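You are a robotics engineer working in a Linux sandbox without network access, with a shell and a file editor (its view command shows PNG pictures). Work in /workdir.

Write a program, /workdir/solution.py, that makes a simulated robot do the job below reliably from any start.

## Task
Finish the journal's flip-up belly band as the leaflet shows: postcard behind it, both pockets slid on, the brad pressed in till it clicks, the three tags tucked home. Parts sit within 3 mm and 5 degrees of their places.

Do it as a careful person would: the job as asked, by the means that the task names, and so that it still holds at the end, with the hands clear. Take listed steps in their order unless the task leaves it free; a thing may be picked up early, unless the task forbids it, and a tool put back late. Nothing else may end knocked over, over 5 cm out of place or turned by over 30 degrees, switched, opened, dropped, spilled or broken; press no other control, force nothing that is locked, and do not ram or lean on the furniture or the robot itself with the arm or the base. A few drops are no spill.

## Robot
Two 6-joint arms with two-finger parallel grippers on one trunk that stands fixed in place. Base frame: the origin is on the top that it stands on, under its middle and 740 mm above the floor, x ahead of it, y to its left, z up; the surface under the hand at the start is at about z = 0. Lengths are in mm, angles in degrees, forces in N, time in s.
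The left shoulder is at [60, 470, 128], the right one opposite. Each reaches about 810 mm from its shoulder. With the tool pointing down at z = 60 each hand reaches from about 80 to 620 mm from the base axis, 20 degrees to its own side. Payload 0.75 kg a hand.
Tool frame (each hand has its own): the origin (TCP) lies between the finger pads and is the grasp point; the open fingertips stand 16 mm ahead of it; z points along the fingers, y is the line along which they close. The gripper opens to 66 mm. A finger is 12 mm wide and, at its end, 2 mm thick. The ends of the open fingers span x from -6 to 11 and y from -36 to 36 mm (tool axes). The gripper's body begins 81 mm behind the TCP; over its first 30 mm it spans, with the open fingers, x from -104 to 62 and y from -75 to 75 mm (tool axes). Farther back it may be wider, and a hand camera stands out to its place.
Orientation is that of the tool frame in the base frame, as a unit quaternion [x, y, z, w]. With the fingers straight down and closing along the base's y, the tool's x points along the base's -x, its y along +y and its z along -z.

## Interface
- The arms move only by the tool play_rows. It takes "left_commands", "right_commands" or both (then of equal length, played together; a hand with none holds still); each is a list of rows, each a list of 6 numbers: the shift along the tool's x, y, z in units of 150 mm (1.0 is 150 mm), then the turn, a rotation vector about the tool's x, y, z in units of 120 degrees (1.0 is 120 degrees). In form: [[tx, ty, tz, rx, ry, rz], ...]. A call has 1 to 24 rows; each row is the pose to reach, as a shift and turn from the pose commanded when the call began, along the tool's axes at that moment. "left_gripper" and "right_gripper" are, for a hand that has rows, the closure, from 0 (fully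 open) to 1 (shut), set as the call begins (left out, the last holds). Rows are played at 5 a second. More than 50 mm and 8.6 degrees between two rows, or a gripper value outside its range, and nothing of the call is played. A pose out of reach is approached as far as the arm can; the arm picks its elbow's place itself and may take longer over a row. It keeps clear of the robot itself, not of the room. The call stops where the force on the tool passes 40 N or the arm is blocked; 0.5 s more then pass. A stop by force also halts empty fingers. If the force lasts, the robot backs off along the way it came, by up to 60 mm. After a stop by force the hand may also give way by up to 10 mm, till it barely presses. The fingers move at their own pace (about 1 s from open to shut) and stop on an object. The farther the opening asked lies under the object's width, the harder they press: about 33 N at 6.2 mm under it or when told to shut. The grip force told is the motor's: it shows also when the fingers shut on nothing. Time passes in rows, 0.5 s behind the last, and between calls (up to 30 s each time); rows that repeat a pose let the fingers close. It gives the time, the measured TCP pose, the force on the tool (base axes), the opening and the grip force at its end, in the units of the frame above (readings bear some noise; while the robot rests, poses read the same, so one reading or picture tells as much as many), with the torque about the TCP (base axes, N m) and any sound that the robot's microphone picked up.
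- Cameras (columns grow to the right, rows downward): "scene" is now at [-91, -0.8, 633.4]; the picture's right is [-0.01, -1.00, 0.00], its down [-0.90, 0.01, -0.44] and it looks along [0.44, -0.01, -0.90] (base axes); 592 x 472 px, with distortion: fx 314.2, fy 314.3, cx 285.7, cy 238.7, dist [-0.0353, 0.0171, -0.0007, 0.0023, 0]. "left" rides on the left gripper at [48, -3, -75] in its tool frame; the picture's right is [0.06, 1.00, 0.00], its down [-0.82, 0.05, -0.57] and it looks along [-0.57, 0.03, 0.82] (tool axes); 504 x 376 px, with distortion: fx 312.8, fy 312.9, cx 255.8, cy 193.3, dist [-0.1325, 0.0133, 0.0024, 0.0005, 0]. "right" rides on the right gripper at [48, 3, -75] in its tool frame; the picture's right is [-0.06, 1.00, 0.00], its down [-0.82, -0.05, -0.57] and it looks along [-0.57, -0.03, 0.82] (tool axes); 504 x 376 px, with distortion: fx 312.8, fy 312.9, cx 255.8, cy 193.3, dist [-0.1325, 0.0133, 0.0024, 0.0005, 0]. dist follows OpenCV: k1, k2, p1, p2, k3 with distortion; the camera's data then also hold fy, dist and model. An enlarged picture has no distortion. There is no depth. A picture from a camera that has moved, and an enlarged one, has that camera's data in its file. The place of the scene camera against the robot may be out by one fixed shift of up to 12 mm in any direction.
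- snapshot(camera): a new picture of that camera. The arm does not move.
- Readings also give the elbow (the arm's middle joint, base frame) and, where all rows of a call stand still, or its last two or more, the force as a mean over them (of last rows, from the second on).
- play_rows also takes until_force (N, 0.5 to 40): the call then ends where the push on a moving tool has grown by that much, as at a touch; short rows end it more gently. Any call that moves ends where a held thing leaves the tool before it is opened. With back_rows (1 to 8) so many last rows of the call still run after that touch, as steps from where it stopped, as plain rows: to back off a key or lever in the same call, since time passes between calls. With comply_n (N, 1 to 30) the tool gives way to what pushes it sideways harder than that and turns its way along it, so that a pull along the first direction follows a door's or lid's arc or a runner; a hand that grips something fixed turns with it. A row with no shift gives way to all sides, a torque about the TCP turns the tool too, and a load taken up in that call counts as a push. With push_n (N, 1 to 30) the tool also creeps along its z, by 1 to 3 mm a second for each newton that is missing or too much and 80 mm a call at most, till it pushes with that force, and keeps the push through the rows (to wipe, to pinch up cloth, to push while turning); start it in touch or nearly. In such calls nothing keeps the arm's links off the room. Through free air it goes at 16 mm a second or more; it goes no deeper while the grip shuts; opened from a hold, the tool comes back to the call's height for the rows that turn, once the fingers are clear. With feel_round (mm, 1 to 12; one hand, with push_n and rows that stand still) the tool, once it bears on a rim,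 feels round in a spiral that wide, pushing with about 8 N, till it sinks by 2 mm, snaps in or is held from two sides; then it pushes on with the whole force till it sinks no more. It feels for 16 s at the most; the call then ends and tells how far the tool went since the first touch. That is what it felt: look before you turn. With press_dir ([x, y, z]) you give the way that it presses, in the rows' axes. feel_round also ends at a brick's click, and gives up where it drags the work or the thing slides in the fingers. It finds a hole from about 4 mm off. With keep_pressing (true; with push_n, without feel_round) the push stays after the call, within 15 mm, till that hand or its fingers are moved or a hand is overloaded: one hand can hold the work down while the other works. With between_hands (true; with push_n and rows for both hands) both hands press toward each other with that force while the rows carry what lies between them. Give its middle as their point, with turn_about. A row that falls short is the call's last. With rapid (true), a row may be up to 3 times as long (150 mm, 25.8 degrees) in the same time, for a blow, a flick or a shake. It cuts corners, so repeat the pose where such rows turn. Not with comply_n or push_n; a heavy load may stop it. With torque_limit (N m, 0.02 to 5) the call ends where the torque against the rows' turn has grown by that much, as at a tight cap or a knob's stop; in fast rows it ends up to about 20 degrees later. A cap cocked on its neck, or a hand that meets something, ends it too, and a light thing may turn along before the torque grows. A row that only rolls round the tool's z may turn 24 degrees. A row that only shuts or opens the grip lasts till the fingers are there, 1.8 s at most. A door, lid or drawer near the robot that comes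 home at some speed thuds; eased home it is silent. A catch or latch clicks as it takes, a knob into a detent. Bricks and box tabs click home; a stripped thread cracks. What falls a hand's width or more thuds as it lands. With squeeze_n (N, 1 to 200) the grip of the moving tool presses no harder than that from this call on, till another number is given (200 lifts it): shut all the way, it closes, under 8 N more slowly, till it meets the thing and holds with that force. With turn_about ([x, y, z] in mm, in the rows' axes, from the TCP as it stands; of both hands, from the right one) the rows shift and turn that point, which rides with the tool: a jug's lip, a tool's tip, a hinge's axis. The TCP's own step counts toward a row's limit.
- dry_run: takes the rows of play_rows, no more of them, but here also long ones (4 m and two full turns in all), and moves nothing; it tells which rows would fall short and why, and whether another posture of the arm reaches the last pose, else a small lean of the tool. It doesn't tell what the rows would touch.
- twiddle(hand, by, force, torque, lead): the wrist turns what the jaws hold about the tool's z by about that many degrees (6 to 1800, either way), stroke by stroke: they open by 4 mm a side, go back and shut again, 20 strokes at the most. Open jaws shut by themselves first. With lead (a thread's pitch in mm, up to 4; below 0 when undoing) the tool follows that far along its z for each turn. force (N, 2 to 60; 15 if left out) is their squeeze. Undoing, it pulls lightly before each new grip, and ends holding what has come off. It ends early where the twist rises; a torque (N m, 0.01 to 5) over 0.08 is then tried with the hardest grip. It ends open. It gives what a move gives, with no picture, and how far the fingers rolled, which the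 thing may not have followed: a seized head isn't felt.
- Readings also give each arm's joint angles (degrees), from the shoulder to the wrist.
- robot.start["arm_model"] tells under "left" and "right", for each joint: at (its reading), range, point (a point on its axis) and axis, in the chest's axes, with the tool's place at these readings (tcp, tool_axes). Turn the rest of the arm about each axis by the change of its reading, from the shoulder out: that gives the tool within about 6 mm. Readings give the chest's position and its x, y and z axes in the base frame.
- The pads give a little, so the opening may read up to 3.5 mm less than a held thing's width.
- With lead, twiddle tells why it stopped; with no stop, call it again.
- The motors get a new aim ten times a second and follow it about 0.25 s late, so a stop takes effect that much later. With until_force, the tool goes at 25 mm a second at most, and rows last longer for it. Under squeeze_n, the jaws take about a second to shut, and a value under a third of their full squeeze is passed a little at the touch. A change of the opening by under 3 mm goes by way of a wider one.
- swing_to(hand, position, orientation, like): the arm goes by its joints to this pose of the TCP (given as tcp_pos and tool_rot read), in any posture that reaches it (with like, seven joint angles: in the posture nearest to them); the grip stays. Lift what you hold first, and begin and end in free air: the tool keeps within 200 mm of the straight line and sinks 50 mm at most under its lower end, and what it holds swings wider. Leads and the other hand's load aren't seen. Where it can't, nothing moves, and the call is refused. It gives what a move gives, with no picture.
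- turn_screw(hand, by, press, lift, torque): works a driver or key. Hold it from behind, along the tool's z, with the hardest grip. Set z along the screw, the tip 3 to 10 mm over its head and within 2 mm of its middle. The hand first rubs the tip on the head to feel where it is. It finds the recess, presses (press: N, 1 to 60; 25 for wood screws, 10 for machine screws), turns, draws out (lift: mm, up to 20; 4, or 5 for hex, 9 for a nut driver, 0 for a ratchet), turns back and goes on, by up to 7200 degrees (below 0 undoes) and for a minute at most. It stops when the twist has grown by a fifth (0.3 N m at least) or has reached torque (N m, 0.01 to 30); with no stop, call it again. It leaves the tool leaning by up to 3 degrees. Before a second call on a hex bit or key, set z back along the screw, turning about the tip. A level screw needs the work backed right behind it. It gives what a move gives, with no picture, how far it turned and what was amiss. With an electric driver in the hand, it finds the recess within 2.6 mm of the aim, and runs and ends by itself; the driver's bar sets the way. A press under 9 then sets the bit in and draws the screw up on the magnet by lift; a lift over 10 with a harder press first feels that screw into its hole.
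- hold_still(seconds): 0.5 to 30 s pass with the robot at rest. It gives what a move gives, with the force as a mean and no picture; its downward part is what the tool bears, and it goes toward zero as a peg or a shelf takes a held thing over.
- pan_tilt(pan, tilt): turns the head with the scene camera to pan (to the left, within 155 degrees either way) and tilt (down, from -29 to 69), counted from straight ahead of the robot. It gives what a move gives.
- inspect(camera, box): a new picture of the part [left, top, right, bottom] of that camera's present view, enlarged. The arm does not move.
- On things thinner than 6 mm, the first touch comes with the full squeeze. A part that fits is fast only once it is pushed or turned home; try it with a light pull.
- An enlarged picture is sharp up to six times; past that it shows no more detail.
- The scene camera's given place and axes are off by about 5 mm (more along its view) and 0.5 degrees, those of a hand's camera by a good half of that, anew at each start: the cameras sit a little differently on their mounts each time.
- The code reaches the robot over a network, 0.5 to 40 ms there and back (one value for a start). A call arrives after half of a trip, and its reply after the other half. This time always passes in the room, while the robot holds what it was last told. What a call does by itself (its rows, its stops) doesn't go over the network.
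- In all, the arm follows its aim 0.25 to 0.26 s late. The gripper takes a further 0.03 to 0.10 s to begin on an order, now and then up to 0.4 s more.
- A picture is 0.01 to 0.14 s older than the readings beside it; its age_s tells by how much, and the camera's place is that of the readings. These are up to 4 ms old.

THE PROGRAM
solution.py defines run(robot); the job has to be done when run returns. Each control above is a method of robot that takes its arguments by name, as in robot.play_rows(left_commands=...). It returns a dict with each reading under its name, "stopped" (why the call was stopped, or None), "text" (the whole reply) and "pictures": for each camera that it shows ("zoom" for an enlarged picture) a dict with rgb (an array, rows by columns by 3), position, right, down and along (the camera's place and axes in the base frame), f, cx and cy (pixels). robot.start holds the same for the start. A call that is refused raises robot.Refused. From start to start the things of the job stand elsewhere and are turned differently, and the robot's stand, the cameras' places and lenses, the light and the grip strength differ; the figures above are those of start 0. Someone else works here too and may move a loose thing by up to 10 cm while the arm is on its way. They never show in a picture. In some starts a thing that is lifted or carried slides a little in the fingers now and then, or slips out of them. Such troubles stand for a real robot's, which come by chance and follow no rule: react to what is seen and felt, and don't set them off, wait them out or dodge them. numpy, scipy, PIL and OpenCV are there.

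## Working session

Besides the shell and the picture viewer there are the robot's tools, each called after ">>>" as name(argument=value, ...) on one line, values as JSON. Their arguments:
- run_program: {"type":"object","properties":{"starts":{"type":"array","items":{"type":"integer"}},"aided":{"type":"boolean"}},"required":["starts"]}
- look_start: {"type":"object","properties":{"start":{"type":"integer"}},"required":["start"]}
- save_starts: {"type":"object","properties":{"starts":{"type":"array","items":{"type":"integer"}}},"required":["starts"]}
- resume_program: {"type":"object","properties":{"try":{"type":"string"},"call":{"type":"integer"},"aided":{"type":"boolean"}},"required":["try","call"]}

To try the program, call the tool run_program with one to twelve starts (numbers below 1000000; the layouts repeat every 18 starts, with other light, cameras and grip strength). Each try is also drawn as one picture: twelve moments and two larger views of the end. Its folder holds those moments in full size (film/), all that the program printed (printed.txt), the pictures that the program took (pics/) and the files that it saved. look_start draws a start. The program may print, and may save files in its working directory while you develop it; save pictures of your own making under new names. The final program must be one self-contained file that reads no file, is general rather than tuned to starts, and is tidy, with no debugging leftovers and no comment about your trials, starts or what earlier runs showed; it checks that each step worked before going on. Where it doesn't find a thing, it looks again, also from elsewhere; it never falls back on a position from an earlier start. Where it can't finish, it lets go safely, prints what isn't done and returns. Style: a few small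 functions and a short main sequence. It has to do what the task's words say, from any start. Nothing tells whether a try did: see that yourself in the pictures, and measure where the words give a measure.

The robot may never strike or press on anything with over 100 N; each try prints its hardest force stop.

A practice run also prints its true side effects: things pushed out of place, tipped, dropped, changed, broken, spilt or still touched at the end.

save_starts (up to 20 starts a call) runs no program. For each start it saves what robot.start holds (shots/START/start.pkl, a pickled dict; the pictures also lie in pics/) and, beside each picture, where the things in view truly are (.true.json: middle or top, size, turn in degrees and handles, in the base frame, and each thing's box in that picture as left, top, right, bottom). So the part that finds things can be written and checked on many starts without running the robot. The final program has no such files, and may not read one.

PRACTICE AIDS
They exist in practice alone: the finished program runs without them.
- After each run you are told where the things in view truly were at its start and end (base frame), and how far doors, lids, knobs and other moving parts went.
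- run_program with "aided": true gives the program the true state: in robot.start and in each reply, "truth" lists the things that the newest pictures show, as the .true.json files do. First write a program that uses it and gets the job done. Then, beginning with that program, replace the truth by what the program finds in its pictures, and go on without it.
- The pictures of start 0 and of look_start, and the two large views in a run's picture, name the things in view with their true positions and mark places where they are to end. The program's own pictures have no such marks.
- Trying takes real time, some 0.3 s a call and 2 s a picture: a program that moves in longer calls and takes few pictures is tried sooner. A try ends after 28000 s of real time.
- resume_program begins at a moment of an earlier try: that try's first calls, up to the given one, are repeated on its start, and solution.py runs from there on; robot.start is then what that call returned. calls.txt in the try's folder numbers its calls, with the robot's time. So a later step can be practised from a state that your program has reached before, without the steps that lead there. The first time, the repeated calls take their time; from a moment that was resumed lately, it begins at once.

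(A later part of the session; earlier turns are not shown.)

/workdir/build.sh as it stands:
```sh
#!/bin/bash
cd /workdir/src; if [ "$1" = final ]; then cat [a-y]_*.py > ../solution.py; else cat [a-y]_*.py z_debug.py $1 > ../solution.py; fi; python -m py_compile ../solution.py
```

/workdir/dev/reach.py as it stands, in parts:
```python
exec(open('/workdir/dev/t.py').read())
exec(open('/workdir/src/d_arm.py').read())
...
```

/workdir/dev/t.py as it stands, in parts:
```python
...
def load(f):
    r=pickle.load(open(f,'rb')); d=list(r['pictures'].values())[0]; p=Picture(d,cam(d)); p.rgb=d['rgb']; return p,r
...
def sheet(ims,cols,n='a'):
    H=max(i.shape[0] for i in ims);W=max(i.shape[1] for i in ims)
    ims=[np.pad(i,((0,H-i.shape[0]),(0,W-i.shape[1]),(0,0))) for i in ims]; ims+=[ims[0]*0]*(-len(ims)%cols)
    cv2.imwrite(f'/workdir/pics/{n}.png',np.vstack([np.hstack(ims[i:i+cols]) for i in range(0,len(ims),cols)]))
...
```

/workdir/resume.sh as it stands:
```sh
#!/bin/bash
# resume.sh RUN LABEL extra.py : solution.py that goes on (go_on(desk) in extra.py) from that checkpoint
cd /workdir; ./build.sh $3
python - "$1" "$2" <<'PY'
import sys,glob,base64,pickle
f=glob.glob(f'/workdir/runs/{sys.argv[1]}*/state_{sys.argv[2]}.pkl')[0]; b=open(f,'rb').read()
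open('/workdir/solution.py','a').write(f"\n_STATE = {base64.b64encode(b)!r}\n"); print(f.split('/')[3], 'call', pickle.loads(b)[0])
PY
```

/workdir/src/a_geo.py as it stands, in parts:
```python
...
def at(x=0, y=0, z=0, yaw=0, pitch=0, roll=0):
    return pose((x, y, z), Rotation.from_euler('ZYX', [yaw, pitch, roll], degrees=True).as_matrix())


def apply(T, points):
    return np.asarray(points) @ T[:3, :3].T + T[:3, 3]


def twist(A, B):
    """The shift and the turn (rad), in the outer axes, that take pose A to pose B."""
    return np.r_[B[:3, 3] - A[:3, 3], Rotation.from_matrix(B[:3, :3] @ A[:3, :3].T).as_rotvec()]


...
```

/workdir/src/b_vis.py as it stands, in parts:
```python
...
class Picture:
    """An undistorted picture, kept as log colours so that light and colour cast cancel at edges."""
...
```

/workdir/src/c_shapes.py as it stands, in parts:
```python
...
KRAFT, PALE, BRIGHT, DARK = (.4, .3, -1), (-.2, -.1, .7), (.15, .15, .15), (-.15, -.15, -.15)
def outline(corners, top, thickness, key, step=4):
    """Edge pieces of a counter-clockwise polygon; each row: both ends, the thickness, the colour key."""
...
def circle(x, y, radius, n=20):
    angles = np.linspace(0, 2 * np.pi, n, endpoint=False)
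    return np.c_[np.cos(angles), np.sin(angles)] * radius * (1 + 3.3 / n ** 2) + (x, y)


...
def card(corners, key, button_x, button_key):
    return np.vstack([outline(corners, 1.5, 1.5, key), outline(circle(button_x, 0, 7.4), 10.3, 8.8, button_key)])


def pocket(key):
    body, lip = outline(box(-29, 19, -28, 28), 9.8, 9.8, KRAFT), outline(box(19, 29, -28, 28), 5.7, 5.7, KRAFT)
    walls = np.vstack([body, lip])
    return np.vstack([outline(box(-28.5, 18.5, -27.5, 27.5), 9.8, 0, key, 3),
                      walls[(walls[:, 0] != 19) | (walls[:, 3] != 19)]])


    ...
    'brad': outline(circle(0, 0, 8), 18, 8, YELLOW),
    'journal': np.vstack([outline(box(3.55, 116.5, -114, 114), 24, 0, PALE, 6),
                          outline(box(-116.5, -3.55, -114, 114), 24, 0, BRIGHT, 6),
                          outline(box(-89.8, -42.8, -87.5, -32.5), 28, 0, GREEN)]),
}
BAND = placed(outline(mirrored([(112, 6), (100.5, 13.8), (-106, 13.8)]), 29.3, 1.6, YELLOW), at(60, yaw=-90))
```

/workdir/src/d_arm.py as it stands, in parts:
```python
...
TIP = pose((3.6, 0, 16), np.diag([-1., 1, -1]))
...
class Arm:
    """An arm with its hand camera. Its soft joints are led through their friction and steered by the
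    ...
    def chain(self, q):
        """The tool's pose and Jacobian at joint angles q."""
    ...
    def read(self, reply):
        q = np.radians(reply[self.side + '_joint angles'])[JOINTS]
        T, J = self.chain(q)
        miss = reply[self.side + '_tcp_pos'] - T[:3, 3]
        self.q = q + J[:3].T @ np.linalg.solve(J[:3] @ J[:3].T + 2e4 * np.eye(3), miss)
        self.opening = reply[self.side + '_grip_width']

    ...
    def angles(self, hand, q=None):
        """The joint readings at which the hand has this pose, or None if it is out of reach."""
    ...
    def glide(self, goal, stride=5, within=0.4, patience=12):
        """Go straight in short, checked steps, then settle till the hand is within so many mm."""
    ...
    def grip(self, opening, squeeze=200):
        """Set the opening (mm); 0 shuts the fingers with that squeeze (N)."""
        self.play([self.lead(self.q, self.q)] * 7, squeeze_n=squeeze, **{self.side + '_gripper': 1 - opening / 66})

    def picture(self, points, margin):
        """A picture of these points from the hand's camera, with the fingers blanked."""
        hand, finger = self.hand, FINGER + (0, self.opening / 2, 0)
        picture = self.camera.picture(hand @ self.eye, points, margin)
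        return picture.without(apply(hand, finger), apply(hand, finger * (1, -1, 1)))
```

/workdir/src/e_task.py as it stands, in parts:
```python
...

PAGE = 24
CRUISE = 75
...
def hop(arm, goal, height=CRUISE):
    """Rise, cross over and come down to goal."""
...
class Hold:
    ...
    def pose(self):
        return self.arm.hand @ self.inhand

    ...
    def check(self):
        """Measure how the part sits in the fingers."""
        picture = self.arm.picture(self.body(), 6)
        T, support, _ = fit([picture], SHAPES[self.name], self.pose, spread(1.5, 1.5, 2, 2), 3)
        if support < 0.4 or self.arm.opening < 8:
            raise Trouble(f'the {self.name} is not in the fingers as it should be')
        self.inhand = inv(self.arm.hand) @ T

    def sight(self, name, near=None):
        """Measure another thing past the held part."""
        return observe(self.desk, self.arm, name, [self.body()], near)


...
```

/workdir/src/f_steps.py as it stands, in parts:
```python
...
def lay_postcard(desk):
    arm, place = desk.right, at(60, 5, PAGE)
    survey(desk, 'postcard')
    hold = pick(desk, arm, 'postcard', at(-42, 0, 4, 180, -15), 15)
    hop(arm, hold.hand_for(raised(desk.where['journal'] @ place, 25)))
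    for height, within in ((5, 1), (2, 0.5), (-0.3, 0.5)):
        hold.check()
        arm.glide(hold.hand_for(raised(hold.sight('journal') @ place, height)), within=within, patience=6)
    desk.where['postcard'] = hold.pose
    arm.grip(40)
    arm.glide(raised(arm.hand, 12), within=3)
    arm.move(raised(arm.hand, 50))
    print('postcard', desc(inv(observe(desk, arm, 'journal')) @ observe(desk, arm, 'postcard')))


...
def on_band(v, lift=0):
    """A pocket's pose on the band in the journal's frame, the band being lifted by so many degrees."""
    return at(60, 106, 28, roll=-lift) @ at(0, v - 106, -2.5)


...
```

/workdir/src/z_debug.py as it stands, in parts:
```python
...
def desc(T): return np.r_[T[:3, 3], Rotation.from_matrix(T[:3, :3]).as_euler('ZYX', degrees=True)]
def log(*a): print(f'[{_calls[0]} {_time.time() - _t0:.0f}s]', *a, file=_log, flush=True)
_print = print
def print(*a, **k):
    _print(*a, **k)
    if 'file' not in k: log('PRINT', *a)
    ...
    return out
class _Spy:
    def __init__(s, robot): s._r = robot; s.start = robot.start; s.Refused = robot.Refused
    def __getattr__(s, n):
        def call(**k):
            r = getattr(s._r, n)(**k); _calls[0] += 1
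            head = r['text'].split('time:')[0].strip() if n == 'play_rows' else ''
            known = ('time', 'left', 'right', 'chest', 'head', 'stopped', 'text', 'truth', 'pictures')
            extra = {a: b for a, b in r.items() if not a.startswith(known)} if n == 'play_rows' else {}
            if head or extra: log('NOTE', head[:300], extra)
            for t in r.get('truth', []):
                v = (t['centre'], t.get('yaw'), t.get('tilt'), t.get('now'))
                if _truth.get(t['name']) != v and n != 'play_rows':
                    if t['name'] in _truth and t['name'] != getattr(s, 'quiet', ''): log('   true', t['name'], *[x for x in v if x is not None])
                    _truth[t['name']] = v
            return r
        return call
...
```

```bash
cd /workdir; tail -n +18 runs/023_start0/log.txt
```

```text
[33 63s] CHECKPOINT get_ready
[35 67s] fit17 pic14 survey postcard sup 0.92 at [ 215.4 -163.5   15.   -94.6   -0.    -0. ] d [ 1.8 -1.1  0.  -0.   0.   1.4]
[39 74s] fit18 pic15 observe postcard sup 0.95 at [ 213.8 -162.9   14.8  -94.7    0.3    0.3] d [-1.7  0.5 -0.2  0.3 -0.4 -0.1]
[45 81s] fit19 pic16 observe postcard sup 0.95 at [ 213.3 -162.5   15.1  -94.8    0.5    0.5] d [-0.5  0.4  0.3  0.1 -0.1 -0.1]
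[69 116s]    true fern postcard [221.0, -160.0, 30.0] -90.0 0
[69 116s]    true dotted button tag [277.0, -241.0, 20.0] -100.0 0
[69 116s] fit20 pic17 check postcard sup 0.66 at [ 212.1 -162.9   24.6  -94.5    1.     0.5] d [ 0.3 -0.1 -0.8  0.8 -0.2  0.2]
[73 124s]    true fern postcard [276.0, 28.0, 56.0] -97.0 1
[73 124s] fit21 pic18 check postcard sup 0.99 at [270.5  24.6  51.9 -96.7  -1.2  -0.2] d [ 3.5 -0.7  0.7 -1.   0.3  5. ]
[74 124s] fit22 pic19 observe journal sup 0.98 at [ 275.3   84.4   -0.4 -101.9   -0.     0.3] d [-0.1 -0.2 -0.4 -0.1 -0.3 -0. ]
[80 131s]    true fern postcard [273.0, 28.0, 33.0] -102.0 0
[80 131s] fit23 pic20 check postcard sup 0.93 at [ 267.5   25.2   28.9 -102.2    0.1    0.3] d [-0.   0.   0.1 -0.  -0.  -0. ]
[81 132s] fit24 pic21 observe journal sup 0.88 at [ 275.9   85.6   -1.2 -102.4    0.2    0.6] d [ 0.6  1.2 -0.8  0.2 -0.4 -0.5]
[84 136s]    true fern postcard [272.0, 29.0, 29.0] -103.0 1
[84 136s] fit25 pic22 check postcard sup 0.95 at [ 267.1   26.1   24.7 -102.6    0.2    1.1] d [-0.   0.1 -0.  -0.2 -0.3 -0.1]
[85 137s] fit26 pic23 observe journal sup 0.80 at [ 276.2   86.    -2.  -102.5    0.3    0.9] d [ 0.3  0.4 -0.8  0.  -0.3 -0.1]
[99 156s]    true fern postcard [268.0, 31.0, 27.0] -102.0 0
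[99 156s]    true belly band [383.0, 5.0, 132.0] 97.1
[99 156s] fit27 pic24 observe journal sup 0.94 at [ 276.1   84.1   -0.5 -101.8   -0.1    0.1] d [-0.1 -1.8  1.5 -0.2  0.8  0.6]
[100 157s] fit28 pic25 observe postcard sup 0.45 at [ 267.1   25.7   23.9 -102.7    1.4    1.1] d [-0.8 -1.5  1.1  0.8 -0.4 -0.4]
[101 158s] fit29 pic26 observe postcard sup 0.95 at [ 263.3   27.8   23.4 -102.2   -1.     0.2] d [-1.6  0.6  0.6 -1.4  0.9 -3.9]
[101 158s] PRINT postcard [57.78 -0.93 23.88 -0.38 -0.97  0.05]
[101 158s] CHECKPOINT lay_postcard
[113 186s] CHECKPOINT fold_band
[115 190s] fit30 pic28 survey rose pocket sup 0.80 at [ 379.1 -146.4   16.2  -94.7   -0.3    0.5] d [ 0.2 -0.9  1.2 -0.4 -0.4 -2.7]
[119 199s]    true belly band [267.0, 30.0, 28.0] -0.0
[119 199s] fit31 pic29 observe rose pocket sup 0.85 at [ 377.1 -147.4   16.3  -94.4    0.3   -0.3] d [-1.9 -0.9  0.   0.7  0.7  0.2]
[126 206s] fit32 pic30 observe rose pocket sup 0.88 at [ 377.  -147.3   15.9  -94.3    0.1   -0.5] d [-0.2  0.1 -0.3 -0.2  0.2  0.1]
[140 223s]    true rose pocket [382.0, -144.0, 30.0] -95.0 0
[140 223s] fit33 pic31 check rose pocket sup 0.91 at [ 375.9 -148.2   26.2  -94.3   -0.1   -0.4] d [-0.6 -0.1 -1.1  0.  -0.2  0. ]
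[144 235s]    true rose pocket [121.0, 60.0, 52.0] -102.0 1
[144 235s] fit34 pic32 check rose pocket sup 0.89 at [ 115.5   56.4   50.5 -101.7   -0.1    0.5] d [ 0.1  0.  -0.1 -0.  -0.  -0. ]
[145 236s] fit35 pic33 observe journal sup 0.94 at [ 275.6   85.8    0.4 -101.8    0.1   -0.1] d [-0.5  1.7  0.9  0.2  0.2  0.1]
[156 251s]    true rose pocket [120.0, 63.0, 37.0] -102.0 0
[156 251s] fit36 pic34 check rose pocket sup 0.88 at [ 114.9   59.8   35.3 -101.8    0.4   -0.1] d [-0.  -0.   0.2  0.   0.1  0. ]
[157 251s] fit37 pic35 observe journal sup 0.98 at [ 277.3   85.5   -0.5 -101.8   -0.6   -0.1] d [ 1.7 -0.4 -1.  -0.7  0.2 -0. ]
[166 264s] CHECKPOINT take_rose
[166 264s] end
```

```bash
cd /workdir; python - <<'EOF'
d=open('src/z_debug.py').read()
d=d.replace("v = (t['centre'], t.get('yaw'), t.get('tilt'), t.get('now'))","v = (t['centre'], t.get('yaw'), t.get('tilt'), t.get('now'), t.get('foot_top_z'))")
d=d.replace("class _Spy:",'''_steplog = open('steps.txt', 'w')
_play = Arm.play
def _pl(self, commands, **o):
    before = self.hand; r = _play(self, commands, **o); f = _sys._getframe(1); q = f.f_locals.get('q') if f.f_code.co_name == 'step' else None
    line = f"{_calls[0]} {self.side[0]} {f.f_back.f_code.co_name}/{f.f_code.co_name} at {desc(self.hand).round(1)} w {self.opening:.1f} F {np.round(r[self.side + '_ft_force'], 1)}"
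    if q is not None:
        e = twist(pose(self.shift) @ self.chain(q + self.offset)[0] @ TIP, self.hand)
        line += f" err {e[:3].round(1)} dq {np.degrees(self.q - q).round(2)} bias {np.degrees(self.bias).round(2)}"
    _print(line, file=_steplog, flush=True); return r
Arm.play = _pl
def shot(arm, points, margin, name):
    p = arm.camera.picture(arm.hand @ arm.eye, points, margin)
    pickle.dump(dict(rgb=p.rgb, f=p.f, cx=p.centre[0], cy=p.centre[1], camera=p.camera), open(name + '.pkl', 'wb')); cv2.imwrite(name + '.png', p.rgb[..., ::-1])
class _Spy:''')
open('src/z_debug.py','w').write(d)
EOF
cat > src/x1.py <<'EOF'

def go_on(desk):
    hold, L, J = desk.hold, desk.left, desk.where['journal']
    hold.check(); hold.sight('journal'); J = desk.where['journal']
    log('pocket in journal', desc(inv(J) @ hold.pose))
    shot(desk.right, apply(J, (60, -115, 28)), 30, 'r0')
    L.grip(66)
    for k, (u, v, z, yaw, pitch) in enumerate([(-60, -135, 60, 10, -50), (-30, -125, 50, 0, -58), (-10, -80, 55, -30, -45)]):
        g = J @ at(u, v, z, yaw, pitch)
        if L.angles(g) is None: log('no reach', k); continue
        hop(L, g, 130 if k == 0 else 0); L.glide(g, within=1, patience=3)
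        shot(L, apply(J, (60, -115, 28)), 25, f'l{k}')
        shot(L, apply(J, (60, -115, 28)), 300, f'w{k}')
    pickle.dump((J, hold.pose), open('poses.pkl', 'wb'))
EOF
./resume.sh 023 take_rose x1.py
```

```text
023_start0 call 166
```

>>> resume_program(try="023_start0", call=166, aided=true)

```text
start 0: the program ran to its end; ended at 206 s after 20 calls; force stops 0; side effects: band rose is still touched; picture: runs/024_start0/film.png
truly, at the start (base frame, mm): open journal middle [281.0, 88.0, 14.0], turned -102.0 degrees; fern postcard middle [219.0, -160.0, 20.0], turned -95.0 degrees; rose pocket middle [383.0, -143.0, 20.0], turned -95.0 degrees; blue pocket middle [303.0, -136.0, 20.0], turned -95.0 degrees; kraft button tag middle [388.0, -249.0, 20.0], turned -95.0 degrees; striped button tag middle [330.0, -244.0, 20.0], turned -95.0 degrees; dotted button tag middle [273.0, -239.0, 20.0], turned -95.0 degrees; brass brad middle [200.0, -258.0, 20.0], turned -95.0 degrees; belly band middle [382.0, 5.0, 132.0], turned to 97.0 degrees (shut 0.0, open 150.0); belly band leaflet middle [571.0, 194.0, 133.0], turned -93.0 degrees; ephemera board middle [298.0, -196.0, 10.0], turned -95.0 degrees
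truly, at the end (base frame, mm): open journal middle [281.0, 88.0, 14.0], turned -102.0 degrees; fern postcard middle [273.0, 29.0, 27.0], turned -103.0 degrees; rose pocket middle [125.0, 60.0, 29.0], turned -102.0 degrees; blue pocket middle [303.0, -136.0, 20.0], turned -95.0 degrees; kraft button tag middle [388.0, -249.0, 20.0], turned -95.0 degrees; striped button tag middle [330.0, -244.0, 20.0], turned -95.0 degrees; dotted button tag middle [276.0, -240.0, 20.0], turned -99.0 degrees; brass brad middle [200.0, -258.0, 20.0], turned -95.0 degrees; belly band middle [267.0, 30.0, 28.0], turned to -0.0 degrees (shut 0.0, open 150.0); ephemera board middle [298.0, -196.0, 10.0], turned -95.0 degrees; belly band leaflet middle [571.0, 194.0, 133.0], turned -93.0 degrees; pink toddler t-shirt middle [338.0, 555.0, 23.0]
truly, parts that move: belly band turns from 0 (shut) to 150 (open) degrees: 97 at the start, -0 to 97.1 on the way, -0 at the end
```

```bash
cd /workdir; cat runs/024_start0/log.txt; cd runs/024_start0; python ../../dev/mont.py a 3 1 r0.png l0.png l1.png l2.png w1.png; cat ../../dev/mont.py; ls ../../pics
```

```text
[167 227s] fit0 pic1 check rose pocket sup 0.85 at [ 119.7   57.5   28.2 -102.1   -0.5   -0.3] d [-0.3  0.1  1.   0.1  0.1 -0. ]
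[168 229s] fit1 pic2 observe journal sup 1.00 at [ 277.1   85.     1.  -102.1   -0.9    0. ] d [-0.2 -0.5  1.5 -0.3 -0.1 -0.3]
[168 229s] pocket in journal [  60.32 -148.18   26.45    0.04    0.35   -0.32]
[174 245s]    true rose pocket [125.0, 60.0, 29.0] -102.0 1 [23.0, 34.0]
[185 264s]    true rose pocket [125.0, 60.0, 29.0] -102.0 1 [24.0, 34.0]
[186 266s] end
import sys,cv2,numpy as np
# mont.py out cols scale files...
out,cols,sc=sys.argv[1],int(sys.argv[2]),float(sys.argv[3])
ims=[cv2.imread(f) for f in sys.argv[4:]]
names=sys.argv[4:]
H=max(i.shape[0] for i in ims);W=max(i.shape[1] for i in ims)
rows=(len(ims)+cols-1)//cols
H=int(H*sc);W=int(W*sc)
M=np.zeros((rows*H,cols*W,3),np.uint8)
for k,i in enumerate(ims):
    i=cv2.resize(i,(int(i.shape[1]*sc),int(i.shape[0]*sc)),interpolation=cv2.INTER_CUBIC if sc>1 else cv2.INTER_AREA)
    cv2.putText(i,names[k].split('/')[-1][:-4],(3,14),0,0.5,(0,255,255),1)
    M[k//cols*H:k//cols*H+i.shape[0],k%cols*W:k%cols*W+i.shape[1]]=i
cv2.imwrite('/workdir/pics/'+out+'.png',M)
a.png
b.png
jb.png
leaf.png
m0.png
m1.png
m2.png
```

View /workdir/pics/a.png

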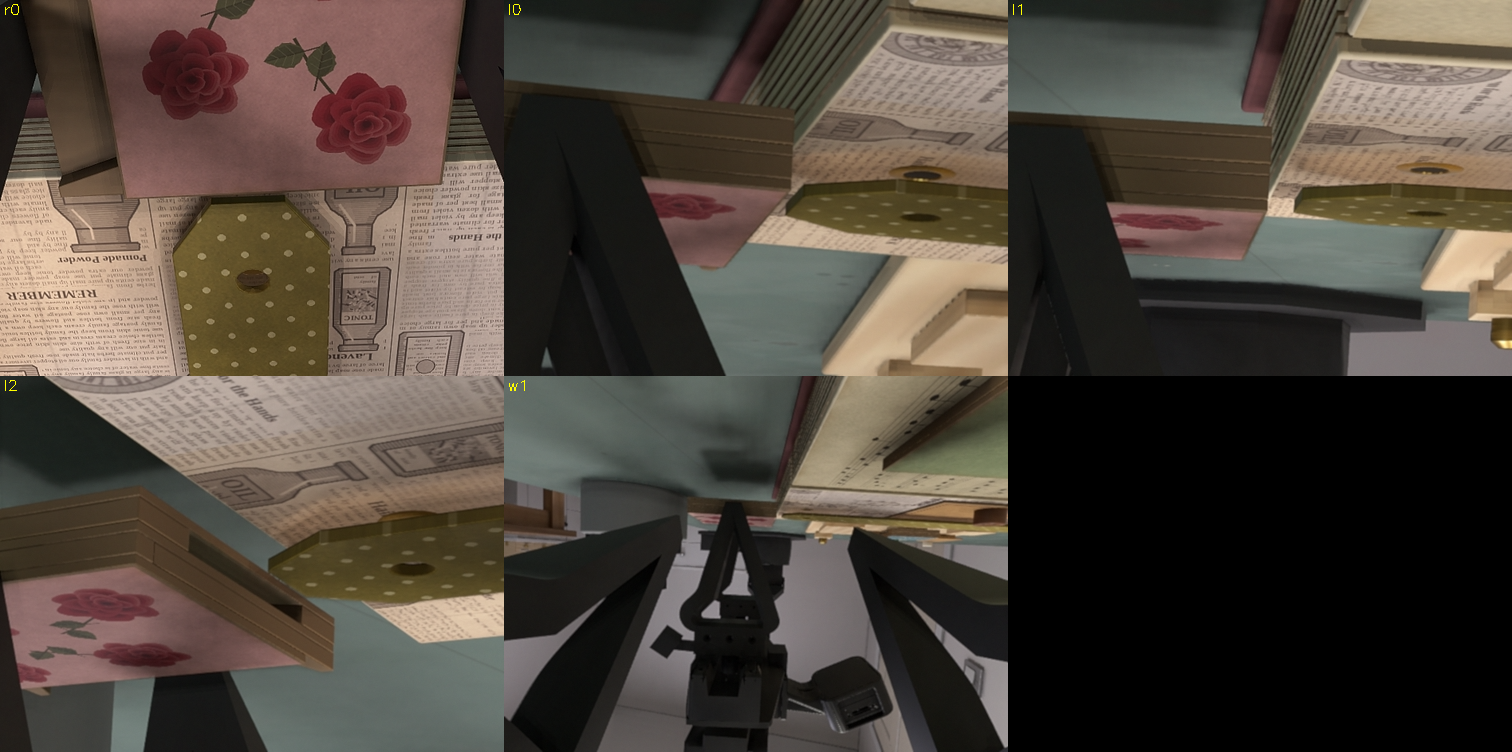

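```bash
cd /workdir; cat > /tmp/f.py <<'EOF'
exec(open('/workdir/dev/t.py').read())
def L(n):
    d=pickle.load(open(f'runs/024_start0/{n}.pkl','rb')); p=Picture(d,d['camera']); p.rgb=d['rgb']; return p
J,P=pickle.load(open('runs/024_start0/poses.pkl','rb'))
ims=[]
for n in ('l1','l2'):
    p=L(n); print(n,p.f,p.centre,desc(inv(J)@p.camera))
    im=cv2.resize(p.rgb[::-1,::-1,::-1],None,fx=2,fy=2,interpolation=cv2.INTER_CUBIC); im=np.uint8(255*(im/255)**.65)
    for x in range(0,1008,100): cv2.line(im,(x,0),(x,8),(0,255,255)); cv2.putText(im,str(x),(x,20),0,.4,(0,255,255))
    for y in range(0,752,100): cv2.line(im,(0,y),(8,y),(0,255,255)); cv2.putText(im,str(y),(10,y+4),0,.4,(0,255,255))
    ims.append(im)
sheet(ims,1)
EOF
python /tmp/f.py
```

```text
l1 1373.1 [180.5 497. ] [-130.45 -129.5    60.26   91.96    2.97   86.96]
l2 1340.1 [223.9 402.1] [-94.87 -35.38  87.33  62.35   2.32  99.84]
```

View /workdir/pics/a.png

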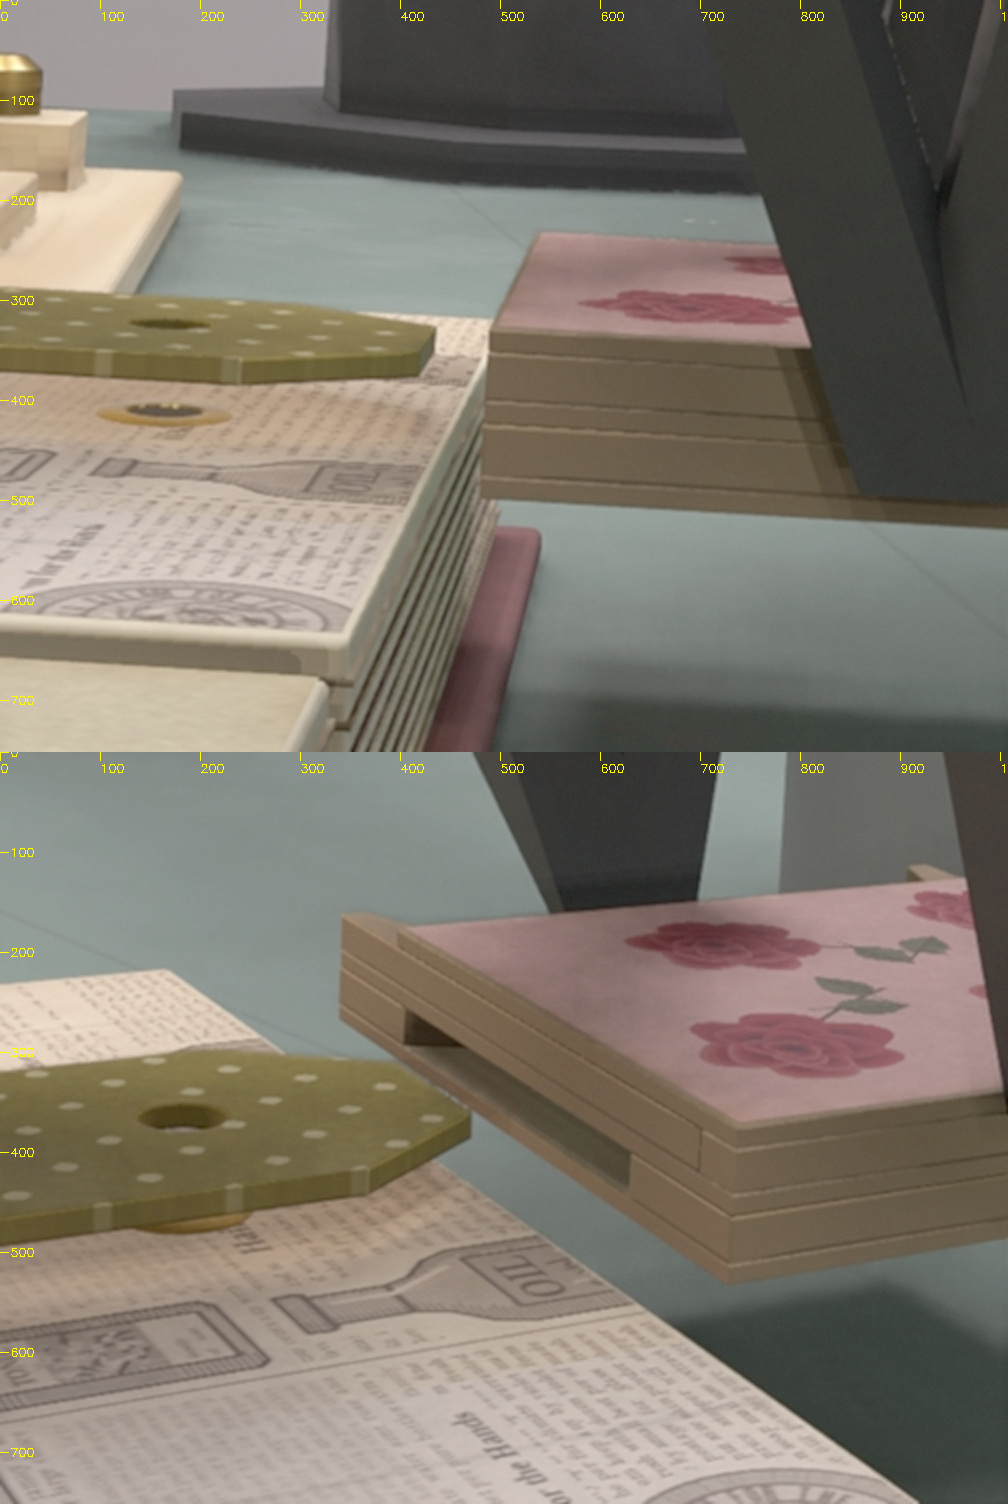

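```bash
cd /workdir; python - <<'EOF'
import re
def sub(f,*pairs):
    s=open(f).read()
    for a,b in pairs:
        assert a in s,(f,a); s=s.replace(a,b)
    open(f,'w').write(s)
sub('src/c_shapes.py',("outline(corners, 1.5, 1.5, key), outline(circle(button_x, 0, 7.4), 10.3, 8.8,","outline(corners, 1.6, 1.6, key), outline(circle(button_x, 0, 7.4), 10.6, 9,"),
 ("9.8, 9.8, KRAFT","10, 10, KRAFT"),("5.7, 5.7,","5.8, 5.8,"),("27.5), 9.8, 0","27.5), 10, 0"),("114), 24, 0","114), 22, 0"),("-32.5), 28, 0","-32.5), 26.2, 0"),("29.3, 1.6","28.3, 1.6"))
sub('src/e_task.py',("PAGE = 24","PAGE = 22"))
sub('src/f_steps.py',("at(60, 106, 28, roll=-lift) @ at(0, v - 106, -2.5)","at(60, 106, 27.5, roll=-lift) @ at(0, v - 106, -2.9)"),("(-0.3, 0.5)","(0.8, 0.5)"),("((5, 1), (2, 0.5), ","((5, 1), "))
EOF
cat > dev/sub.py <<'EOF'
def sub(f,*pairs):
    f='/workdir/src/'+f; s=open(f).read()
    for a,b in pairs:
        assert a in s,(f,a); s=s.replace(a,b)
    open(f,'w').write(s)
EOF
./build.sh
```

```text
(no output)
```

>>> run_program(starts=[0], aided=true)

```text
start 0: the program ran to its end; ended at 172 s after 143 calls; force stops 0; side effects: band rose is still touched; picture: runs/025_start0/film.png
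truly, at the start (base frame, mm): open journal middle [281.0, 88.0, 14.0], turned -102.0 degrees; fern postcard middle [219.0, -160.0, 20.0], turned -95.0 degrees; rose pocket middle [383.0, -143.0, 20.0], turned -95.0 degrees; blue pocket middle [303.0, -136.0, 20.0], turned -95.0 degrees; kraft button tag middle [388.0, -249.0, 20.0], turned -95.0 degrees; striped button tag middle [330.0, -244.0, 20.0], turned -95.0 degrees; dotted button tag middle [273.0, -239.0, 20.0], turned -95.0 degrees; brass brad middle [200.0, -258.0, 20.0], turned -95.0 degrees; belly band middle [382.0, 5.0, 132.0], turned to 97.0 degrees (shut 0.0, open 150.0); belly band leaflet middle [571.0, 194.0, 133.0], turned -93.0 degrees; ephemera board middle [298.0, -196.0, 10.0], turned -95.0 degrees
truly, at the end (base frame, mm): open journal middle [281.0, 88.0, 14.0], turned -102.0 degrees; fern postcard middle [272.0, 28.0, 27.0], turned -102.0 degrees; rose pocket middle [123.0, 61.0, 30.0], turned -102.0 degrees; blue pocket middle [303.0, -136.0, 20.0], turned -95.0 degrees; kraft button tag middle [388.0, -249.0, 20.0], turned -95.0 degrees; striped button tag middle [330.0, -244.0, 20.0], turned -95.0 degrees; brass brad middle [200.0, -258.0, 20.0], turned -95.0 degrees; belly band middle [267.0, 30.0, 28.0], turned to -0.0 degrees (shut 0.0, open 150.0); ephemera board middle [298.0, -196.0, 10.0], turned -95.0 degrees; pink toddler t-shirt middle [338.0, 555.0, 23.0]
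truly, parts that move: belly band turns from 0 (shut) to 150 (open) degrees: 97 at the start, -0 to 97 on the way, -0 at the end
postcard [60.19  3.91 21.48 -0.3  -0.28  0.19]
```

```bash
cd /workdir; tail -n +19 runs/025_start0/log.txt | cut -c1-140; awk '$1>=36 && ($1<=86 || $1>=104)' runs/025_start0/steps.txt | sed 's/  */ /g; s/\[ /[/g' | awk '{$2=""; print}' | sed 's/glide\/step/./; s/bias.*//' | cut -c1-170
```

```text
[36 68s] fit17 pic14 survey postcard sup 0.91 at [ 215.1 -163.2   13.6  -94.5    0.1   -0.1] d [ 1.5 -0.8 -1.4  0.1  0.1  1.5]
[40 74s] fit18 pic15 observe postcard sup 0.93 at [ 213.6 -163.3   13.2  -94.8    0.5    0.3] d [-1.4 -0.1 -0.4  0.3 -0.5 -0.3]
[46 80s] fit19 pic16 observe postcard sup 0.95 at [ 213.3 -163.4   13.6  -94.8    0.6    0.4] d [-0.4 -0.   0.4  0.  -0.1 -0. ]
[60 98s]    true fern postcard [220.0, -161.0, 29.0] -89.0 0 [23.0, 34.0]
[60 98s]    true dotted button tag [275.0, -240.0, 20.0] -98.0 0 [15.0, 26.0]
[60 98s] fit20 pic17 check postcard sup 0.64 at [ 211.  -163.8   21.2  -93.6    0.6    1.2] d [ 1.4 -0.9 -3.7  0.1 -1.1  1.4]
[64 106s]    true fern postcard [274.0, 28.0, 57.0] -97.0 1 [51.0, 64.0]
[64 106s] fit21 pic18 check postcard sup 0.98 at [268.5  24.8  51.4 -96.7  -0.6  -0.6] d [ 3.2 -1.4  1.5 -0.6  0.9  4.8]
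[65 106s] fit22 pic19 observe journal sup 0.99 at [ 275.2   84.3   -0.6 -102.    -0.     0.3] d [-0.2 -0.4 -0.6 -0.1 -0.3 -0.1]
[71 114s]    true fern postcard [273.0, 28.0, 33.0] -102.0 0 [28.0, 39.0]
[71 114s] fit23 pic20 check postcard sup 0.95 at [ 267.6   24.6   27.1 -101.9   -0.4    0.7] d [ 0.1  0.   0.  -0.3 -0.2  0.1]
[72 115s] fit24 pic21 observe journal sup 0.92 at [ 274.3   84.5   -0.4 -102.2   -0.     0.4] d [-1.   0.2  0.2 -0.  -0.1 -0.2]
[81 126s]    true fern postcard [272.0, 28.0, 27.0] -102.0 0 [22.0, 33.0]
[81 126s] fit25 pic22 observe journal sup 0.96 at [ 275.9   83.9   -0.5 -101.9   -0.1    0.1] d [ 1.7 -0.7 -0.1 -0.   0.3  0.3]
[82 127s] fit26 pic23 observe postcard sup 0.97 at [ 267.3   24.2   21.1 -102.2   -0.4    0.3] d [ 0.7 -0.4 -1.1 -0.3  0.3 -0.2]
[82 127s] PRINT postcard [60.19  3.91 21.48 -0.3  -0.28  0.19]
[82 127s] CHECKPOINT lay_postcard
[94 156s] CHECKPOINT fold_band
[96 162s] fit27 pic25 survey rose pocket sup 0.89 at [ 377.9 -145.9   15.5  -94.6   -0.2    0.4] d [ 1.1 -0.3  0.5 -0.2 -0.4 -2.6]
[100 170s]    true belly band [267.0, 30.0, 28.0] -0.0
[100 170s] fit28 pic26 observe rose pocket sup 0.88 at [ 377.  -147.6   14.1  -94.5    0.2   -0.3] d [-1.  -1.7 -1.4  0.4  0.6  0.2]
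[104 174s] fit29 pic27 observe rose pocket sup 0.88 at [ 376.7 -147.4   13.6  -94.4   -0.    -0.5] d [-0.3  0.2 -0.5 -0.2  0.2  0.1]
[124 197s]    true rose pocket [382.0, -142.0, 30.0] -95.0 0 [25.0, 35.0]
[124 197s] fit30 pic28 check rose pocket sup 0.92 at [ 375.7 -147.    23.8  -94.3   -0.1   -0.7] d [-0.1 -0.5  0.1 -0.4 -0.1  0.2]
[128 208s]    true rose pocket [120.0, 60.0, 52.0] -102.0 1 [46.0, 57.0]
[128 209s] fit31 pic29 check rose pocket sup 0.90 at [ 114.2   56.6   47.3 -102.    -0.2    0.7] d [ 0.1 -0.  -0.1 -0.  -0.2 -0.1]
[129 209s]    true rose pocket [120.0, 60.0, 51.0] -102.0 1 [46.0, 57.0]
[129 209s] fit32 pic30 observe journal sup 0.95 at [ 275.7   85.3    0.2 -101.9    0.1   -0.1] d [-0.3  1.5  0.6  0.3  0.2  0. ]
[139 221s]    true rose pocket [120.0, 61.0, 36.0] -102.0 0 [31.0, 41.0]
[139 221s] fit33 pic31 check rose pocket sup 0.87 at [ 114.4   57.3   31.5 -101.8   -0.3   -0.4] d [-0.1  0.   0.1 -0.2  0.3  0. ]
[140 222s] fit34 pic32 observe journal sup 0.99 at [ 274.5   85.9   -0.6 -101.8   -0.6   -0.1] d [-1.1  0.6 -0.8 -0.7  0.1  0.1]
[143 226s] CHECKPOINT take_rose
[143 226s] end
37  hop/move at [220.7 -123.3 71.7 85.4 -14.7 -0. ] w 66.0 F [-1.5 -4.2 -0.9]
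38  hop/move at [220.6 -121.6 66.9 85.4 -14.8 0. ] w 66.0 F [0.3 0.4 2.6]
39  pick/grip at [221.6 -122.4 66.8 85.4 -14.7 0. ] w 66.0 F [-0.9 -0.5 -1.2]
41  pick/move at [220.1 -123. 39.5 85. -14.8 0.1] w 66.0 F [0.7 0.3 3.7]
42  . at [220. -124.1 35.8 85.2 -15.1 -0.2] w 66.0 F [0.4 1.3 2. ] err [1.4 -1.9 0.3] dq [-0.31 -0.19 0.19 -0.02 0.04 -0.38] 
43  . at [219.4 -123.6 31.8 85.3 -15. -0.2] w 66.0 F [-0.2 0.6 2.7] err [2.3 -2.1 0.2] dq [-0.45 0.06 -0.25 -0.12 0.69 -0.35] 
44  . at [218. -123.9 30.4 85.3 -15.1 -0.4] w 66.0 F [2.1 2.8 -0.1] err [0.9 -2.4 -1.2] dq [-0.17 0.03 0.14 -0.33 0.19 0.05] 
45  . at [217.9 -121.8 31.7 85.3 -15.4 -0.5] w 66.0 F [0.7 -1.7 -1.5] err [0.8 -0.3 0.1] dq [-0.01 0.01 -0.08 -0.34 0.09 0.25] 
47  . at [217.3 -121.9 27.6 85.4 -15.4 -0.4] w 66.0 F [-0.3 1.3 1.7] err [-0.2 -0.2 -0.2] dq [-0.03 0.02 0.02 0.12 0.04 -0.23] 
48  . at [217.5 -122.3 23.8 85.3 -15.4 -0.5] w 66.0 F [0.5 -0.1 1. ] err [0.4 -0.7 -0.1] dq [-0.08 0.01 -0.02 -0.08 0.16 -0.05] 
49  . at [217.9 -121.4 19.3 85.3 -15.4 -0.5] w 66.0 F [0. 0.3 2.5] err [1.1 0.2 -0.7] dq [-0.09 0.27 -0.26 -0.17 0.17 0.04] 
50  . at [216.9 -122. 19.5 85.2 -15.7 -0.5] w 66.0 F [1.4 4.5 -1.4] err [0.1 -0.4 -0.5] dq [-0.03 -0.05 0.23 0.02 -0.33 0.04] 
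51  . at [217.5 -120.6 18.7 85.2 -16. -0.7] w 66.0 F [-0.7 -1.3 1.5] err [0.7 0.9 0.7] dq [-0.01 -0.15 0.16 0.05 -0.55 0.04] 
52  . at [217.3 -121.3 18.5 85.1 -15.6 -0.5] w 66.0 F [-1.4 -3. 0.5] err [0.6 0.3 0.5] dq [-0. -0.05 -0.03 -0.15 -0.05 0.34] 
53  . at [217.2 -121.7 18.6 85. -15.5 -0.5] w 66.0 F [0.5 -0.1 1. ] err [0.4 -0.1 0.6] dq [0.01 -0.04 -0.1 -0.25 0.17 0.54] 
54  . at [217.1 -121.7 18.5 85. -15.5 -0.5] w 65.9 F [1. 2. 3.] err [0.3 -0.1 0.5] dq [0.02 -0.03 -0.1 -0.25 0.17 0.54] 
55  . at [216.9 -121.3 18.2 85.5 -15.7 -0.5] w 65.9 F [1.9 1.2 6.5] err [0.1 0.3 0.2] dq [-0.03 -0.05 0.06 0.14 -0.16 -0.36] 
56  pick/grip at [214.4 -120.3 18.5 85.3 -15.7 -0.4] w 32.8 F [-0.9 -1.2 -1.6]
57  . at [214.2 -119.6 21.2 85.1 -15.6 -0.3] w 14.4 F [0.1 0.9 0.3] err [-0.2 0.7 -1.3] dq [0.09 0.3 -0.13 -0.04 -0.06 0.3 ] 
58  . at [213. -119.7 26. 85.7 -15.9 -0.3] w 13.7 F [0.4 0.5 -2.4] err [-1.3 0.6 -0.5] dq [0.1 0.02 0.14 0.42 -0.24 -0.6 ] 
59  . at [213.5 -120.8 29.4 85.2 -15.6 -0.3] w 13.7 F [0.1 0.7 -3.5] err [-0.9 -0.5 -1.2] dq [0.07 0.11 0.08 0.05 0.02 0.11] 
61  hop/move at [212.9 -121.8 74.7 85.3 -15.6 -0.4] w 13.7 F [-0.2 -0.1 -2.5]
62  hop/move at [274. 68.1 76. 77. -14.8 0.9] w 13.7 F [-3.1 -7.6 -1.1]
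63  hop/move at [273.9 68.4 57.7 77. -15.1 0.8] w 13.7 F [0.3 0.3 1.4]
66  . at [272.3 68.2 54. 76.5 -15. 0.7] w 13.7 F [1.3 2. 1.5] err [-2.1 -0. 1.2] dq [0.13 -0.02 -0.24 0.18 0.53 -0.42] 
67  . at [272.7 67.1 45.9 75.3 -15.1 0.6] w 13.7 F [0.9 2.5 0.9] err [-2.3 -0.9 -2. ] dq [0.09 -0.08 0.51 0.25 -0.16 -0.37] 
68  . at [275. 67.9 44.3 74. -15.6 0.4] w 13.6 F [-0.2 -0.2 0.5] err [-0.6 -0. 1.3] dq [0. -0.19 0.11 0.15 0. -0.04] 
69  . at [276.3 68. 39.8 73.2 -15.6 -0.1] w 13.6 F [0.3 0.9 1.7] err [0.1 0.3 1.7] dq [0.05 -0.03 -0.28 -0.16 0.3 -0.03] 
70  . at [276.7 67.4 33.8 72. -15.7 -0.3] w 13.6 F [0.2 0.3 1.4] err [-0.1 -0.1 0.5] dq [0.07 -0. -0.12 -0.22 0.19 0.15] 
73  . at [275.5 67.1 28.8 71.4 -15.8 0.1] w 13.6 F [1.4 3. 0.3] err [-0.2 -0.6 -0.5] dq [-0. -0.01 0.1 -0.02 0.04 0.18] 
74  . at [275.4 67.4 28.9 71.7 -15.9 0.1] w 13.6 F [0.6 -0.9 0. ] err [-0.2 -0.3 -0.4] dq [0.02 -0.02 0.11 -0.01 -0.05 -0.02] 
75  . at [275.8 67.5 29.1 71.8 -16. -0.1] w 13.6 F [-0.7 -0.9 -0.6] err [0.1 -0.2 -0.2] dq [0.02 -0.02 0.08 -0.11 -0.07 -0.12] 
76  lay_postcard/grip at [276.3 67.8 29.3 71.9 -16.1 -0.2] w 39.6 F [2.1 4.2 0.7]
77  . at [276.5 67.3 33.8 71.8 -16.2 -0.3] w 39.6 F [-0.1 0.5 -2.2] err [0.2 -0.5 0.5] dq [0.02 -0.22 0.31 -0.19 -0.22 0.19] 
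78  . at [274.7 67.9 35.9 72.1 -16.1 0.1] w 39.6 F [-0.2 0.4 -0.6] err [-1.6 0.1 -1.4] dq [0.02 0.01 0.26 0.42 -0.22 -0.43] 
79  . at [275.9 66.8 41.3 71.7 -15.9 -0.2] w 39.6 F [0.4 -0.7 -2.5] err [-0.4 -1. 0. ] dq [0.02 -0.09 0.13 -0.07 0.16 0.26] 
80  lay_postcard/move at [275.1 67.2 90.8 71.6 -16.1 -0.2] w 39.6 F [0.2 0.3 -2.4]
83  fold_band/move at [239.2 -81.5 201.3 48.1 -30.1 -0.2] w 39.6 F [1.2 3.5 1.2]
84  fold_band/grip at [238.6 -82.3 200.4 48. -30. -0.1] w 0.1 F [-0.6 0.7 -0.4]
85  fold_band/move at [401.3 -114.8 205.6 48.2 -30.1 0.2] w 0.1 F [-3.4 -2.9 -1.7]
86  fold_band/move at [426.8 -9.1 203. 48.1 -30.3 0.3] w 0.1 F [-3.8 -5. -2.9]
105  . at [376.4 -146.9 25.2 -4.6 0.6 0.4] w 65.9 F [-0.7 -1. 1.6] err [-0.2 0.1 -0.5] dq [-0.03 0.08 -0.02 0.14 0.01 -0.03] 
106  . at [377.1 -147.5 22.9 -4.5 0.5 0.2] w 65.9 F [0.1 0.3 1.5] err [0.5 -0.3 1.4] dq [-0.07 -0.09 -0.14 -0.01 0.25 0.04] 
107  . at [377.2 -146.6 18.1 -4.6 0.4 0.2] w 65.9 F [0.7 0.5 2. ] err [0.5 0.8 0.7] dq [-0.02 -0.04 -0.08 0.13 -0.08 0.11] 
108  . at [376.6 -147.2 17.4 -4.1 0.5 0.1] w 65.9 F [1. 0.9 0.7] err [-0.1 0.2 0.1] dq [-0.02 -0.03 0.04 0.13 -0.07 -0.39] 
109  . at [377.2 -147.8 15.2 -4.6 0.4 -0.1] w 65.9 F [-0.3 1. 1.9] err [0.5 -0.4 -0.2] dq [-0.01 0.03 -0.02 -0.17 0. 0.31] 
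110  . at [376.6 -146.8 15.2 -4.2 0.5 0.1] w 65.9 F [1.3 -0.1 -1.6] err [-0.2 0.6 -0.1] dq [0.01 0.02 -0. 0.14 -0.08 -0.19] 
111  . at [376.2 -147.2 15.4 -4.2 0.6 0. ] w 65.9 F [-0.9 0.6 -1.4] err [-0.5 0.2 0. ] dq [0.01 0.02 -0.03 0.14 0.1 -0.19] 
112  . at [376.2 -147.2 15.5 -4.2 0.6 0. ] w 65.9 F [0.3 0.5 -0.5] err [-0.5 0.2 0.1] dq [0.01 0.01 -0.03 0.14 0.11 -0.19] 
113  . at [376.2 -147.1 15.6 -4.2 0.6 0. ] w 65.9 F [1. 0. 0.5] err [-0.5 0.3 0.2] dq [0.01 -0. -0.04 0.14 0.1 -0.19] 
114  . at [378.1 -146.9 15.6 -4.7 0.2 0.1] w 65.9 F [1.8 2. 0.5] err [1.4 0.5 0.3] dq [-0.01 0.01 -0.07 -0.17 -0.22 0.41] 
115  . at [377.1 -146.5 15.8 -4.4 0.4 0.2] w 65.9 F [1.9 1.8 0.2] err [0.3 0.9 0.4] dq [-0.01 -0.04 -0.02 0.13 -0.17 -0.09] 
116  . at [376.6 -147.1 15.7 -4.4 0.5 0.1] w 65.9 F [-0.1 -0.3 0.1] err [-0.2 0.3 0.4] dq [-0.01 -0.03 -0.02 0.13 0.03 -0.09] 
117  . at [377.2 -147.7 15.5 -4.3 0.3 -0.1] w 65.9 F [-2.2 -1.4 0.1] err [0.5 -0.3 0.1] dq [0. 0. -0.03 -0.16 0.01 0.01] 
118  . at [376.8 -147.9 15.6 -4.4 0.4 -0.2] w 65.9 F [2.4 0.9 0.7] err [0. -0.5 0.2] dq [0.02 -0.02 -0.02 -0.16 0.13 0.11] 
119  . at [376.4 -147.7 15.3 -4.3 0.4 -0.2] w 65.9 F [0.8 0. 0.8] err [-0.3 -0.3 -0. ] dq [0.07 0.01 -0.01 -0.18 0.12 0.11] 
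120  pick/grip at [376.5 -147. 15.1 -4.3 0.5 0. ] w 57.8 F [-0.2 0.2 0.2]
121  . at [376.6 -146.9 16.6 -4.4 0.4 -0. ] w 57.8 F [-0.3 -1.2 -2.8] err [0.1 0.1 -2.6] dq [0.03 0.26 0.11 -0.08 -0.36 0.09] 
122  . at [376.3 -147.6 20.6 -4.4 0.5 -0.2] w 57.8 F [-1.1 -0.4 -2.9] err [-0.2 -0.6 -2.6] dq [0. 0.26 0.11 -0.09 -0.14 0.09] 
123  . at [375.5 -146.8 25.4 -4.5 0.8 0.1] w 57.8 F [0.2 -0.5 -3.5] err [-1. 0.2 -1.8] dq [-0.03 0.14 0.15 0.3 -0.15 -0.02] 
125  hop/move at [374.9 -147.4 74.4 -4.6 0.8 -0. ] w 57.8 F [-1.4 -0.6 -2.2]
126  hop/move at [114.2 58.5 72.9 -11.8 -0.4 0. ] w 57.8 F [0.1 -7.5 -1.2]
127  hop/move at [113.8 56.9 49. -12.1 -0.4 -0.1] w 57.8 F [0.1 1.3 1.7]
130  . at [113.9 56.9 44.6 -12.1 -0.4 -0. ] w 57.8 F [0.2 1.3 1.7] err [-0.1 -0.3 -0.3] dq [0.08 0.03 0.01 -0.2 0.04 0.14] 
131  . at [113.7 56.9 41.4 -12.2 -0.3 -0.1] w 57.8 F [1.4 1.3 1.6] err [-0.3 -0.6 0.6] dq [0.15 0.03 -0.17 -0.3 0.39 0.29] 
132  . at [113.3 57. 34.7 -11.9 0.2 0.2] w 57.8 F [0. 1.9 2. ] err [-0.9 -0.9 -2.1] dq [0.08 -0.1 0.6 0.02 -0.49 -0.06] 
133  . at [114.6 56.7 30.6 -11.9 0.2 -0.2] w 57.8 F [-1.2 -6.3 -1.3] err [0.3 -1.5 -2.1] dq [0.02 0.23 -0.01 -0.19 0.28 -0.11] 
134  . at [115.1 57.7 31.8 -12.2 0.2 0.4] w 57.8 F [-0.2 4.9 -1.6] err [0.8 -0.4 -0.9] dq [-0.01 -0.11 0.38 -0.2 -0.35 0.19] 
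135  . at [114.7 58. 31.9 -11.7 0.3 0.4] w 57.8 F [-1.3 -7.2 -1. ] err [0.5 -0.2 -0.8] dq [-0.01 -0.05 0.24 -0.1 -0.27 -0.31] 
136  . at [114.6 58.8 33.4 -12. 0.4 0.5] w 57.8 F [-1.7 -6.1 -1. ] err [0.3 0.6 0.6] dq [-0.02 -0.06 -0.02 -0.01 -0.13 -0.11] 
137  . at [114.6 58.8 33.4 -12.3 0.4 0.5] w 57.8 F [0.3 1.5 0.6] err [0.3 0.6 0.6] dq [-0.02 -0.06 -0.02 -0.01 -0.13 0.19] 
138  . at [114.1 57.6 33. -11.9 0.4 0.2] w 57.8 F [-0.4 -3.4 -0.2] err [-0.1 -0.6 0.3] dq [0.01 -0.03 -0. 0. 0.17 -0.11] 
141  . at [115.5 58.4 31. -11.8 0.2 0.3] w 57.8 F [-0.7 -0.4 1. ] err [-0.2 0.6 0.7] dq [0.08 -0.15 0.14 -0.14 -0.27 -0.05] 
142  . at [116.6 57.4 25.6 -11.9 0.1 -0.3] w 57.8 F [-0.5 -5.4 -0.1] err [-0.7 -0.7 -1.9] dq [0.07 0.06 0.27 -0.01 -0.2 0.01] 
143  . at [117.3 58.1 27.5 -12. -0. -0.2] w 57.8 F [0.2 -0.1 -1. ] err [0.1 0.1 -0. ] dq [0.04 0.05 -0.08 -0.12 0.05 0.11] 
```

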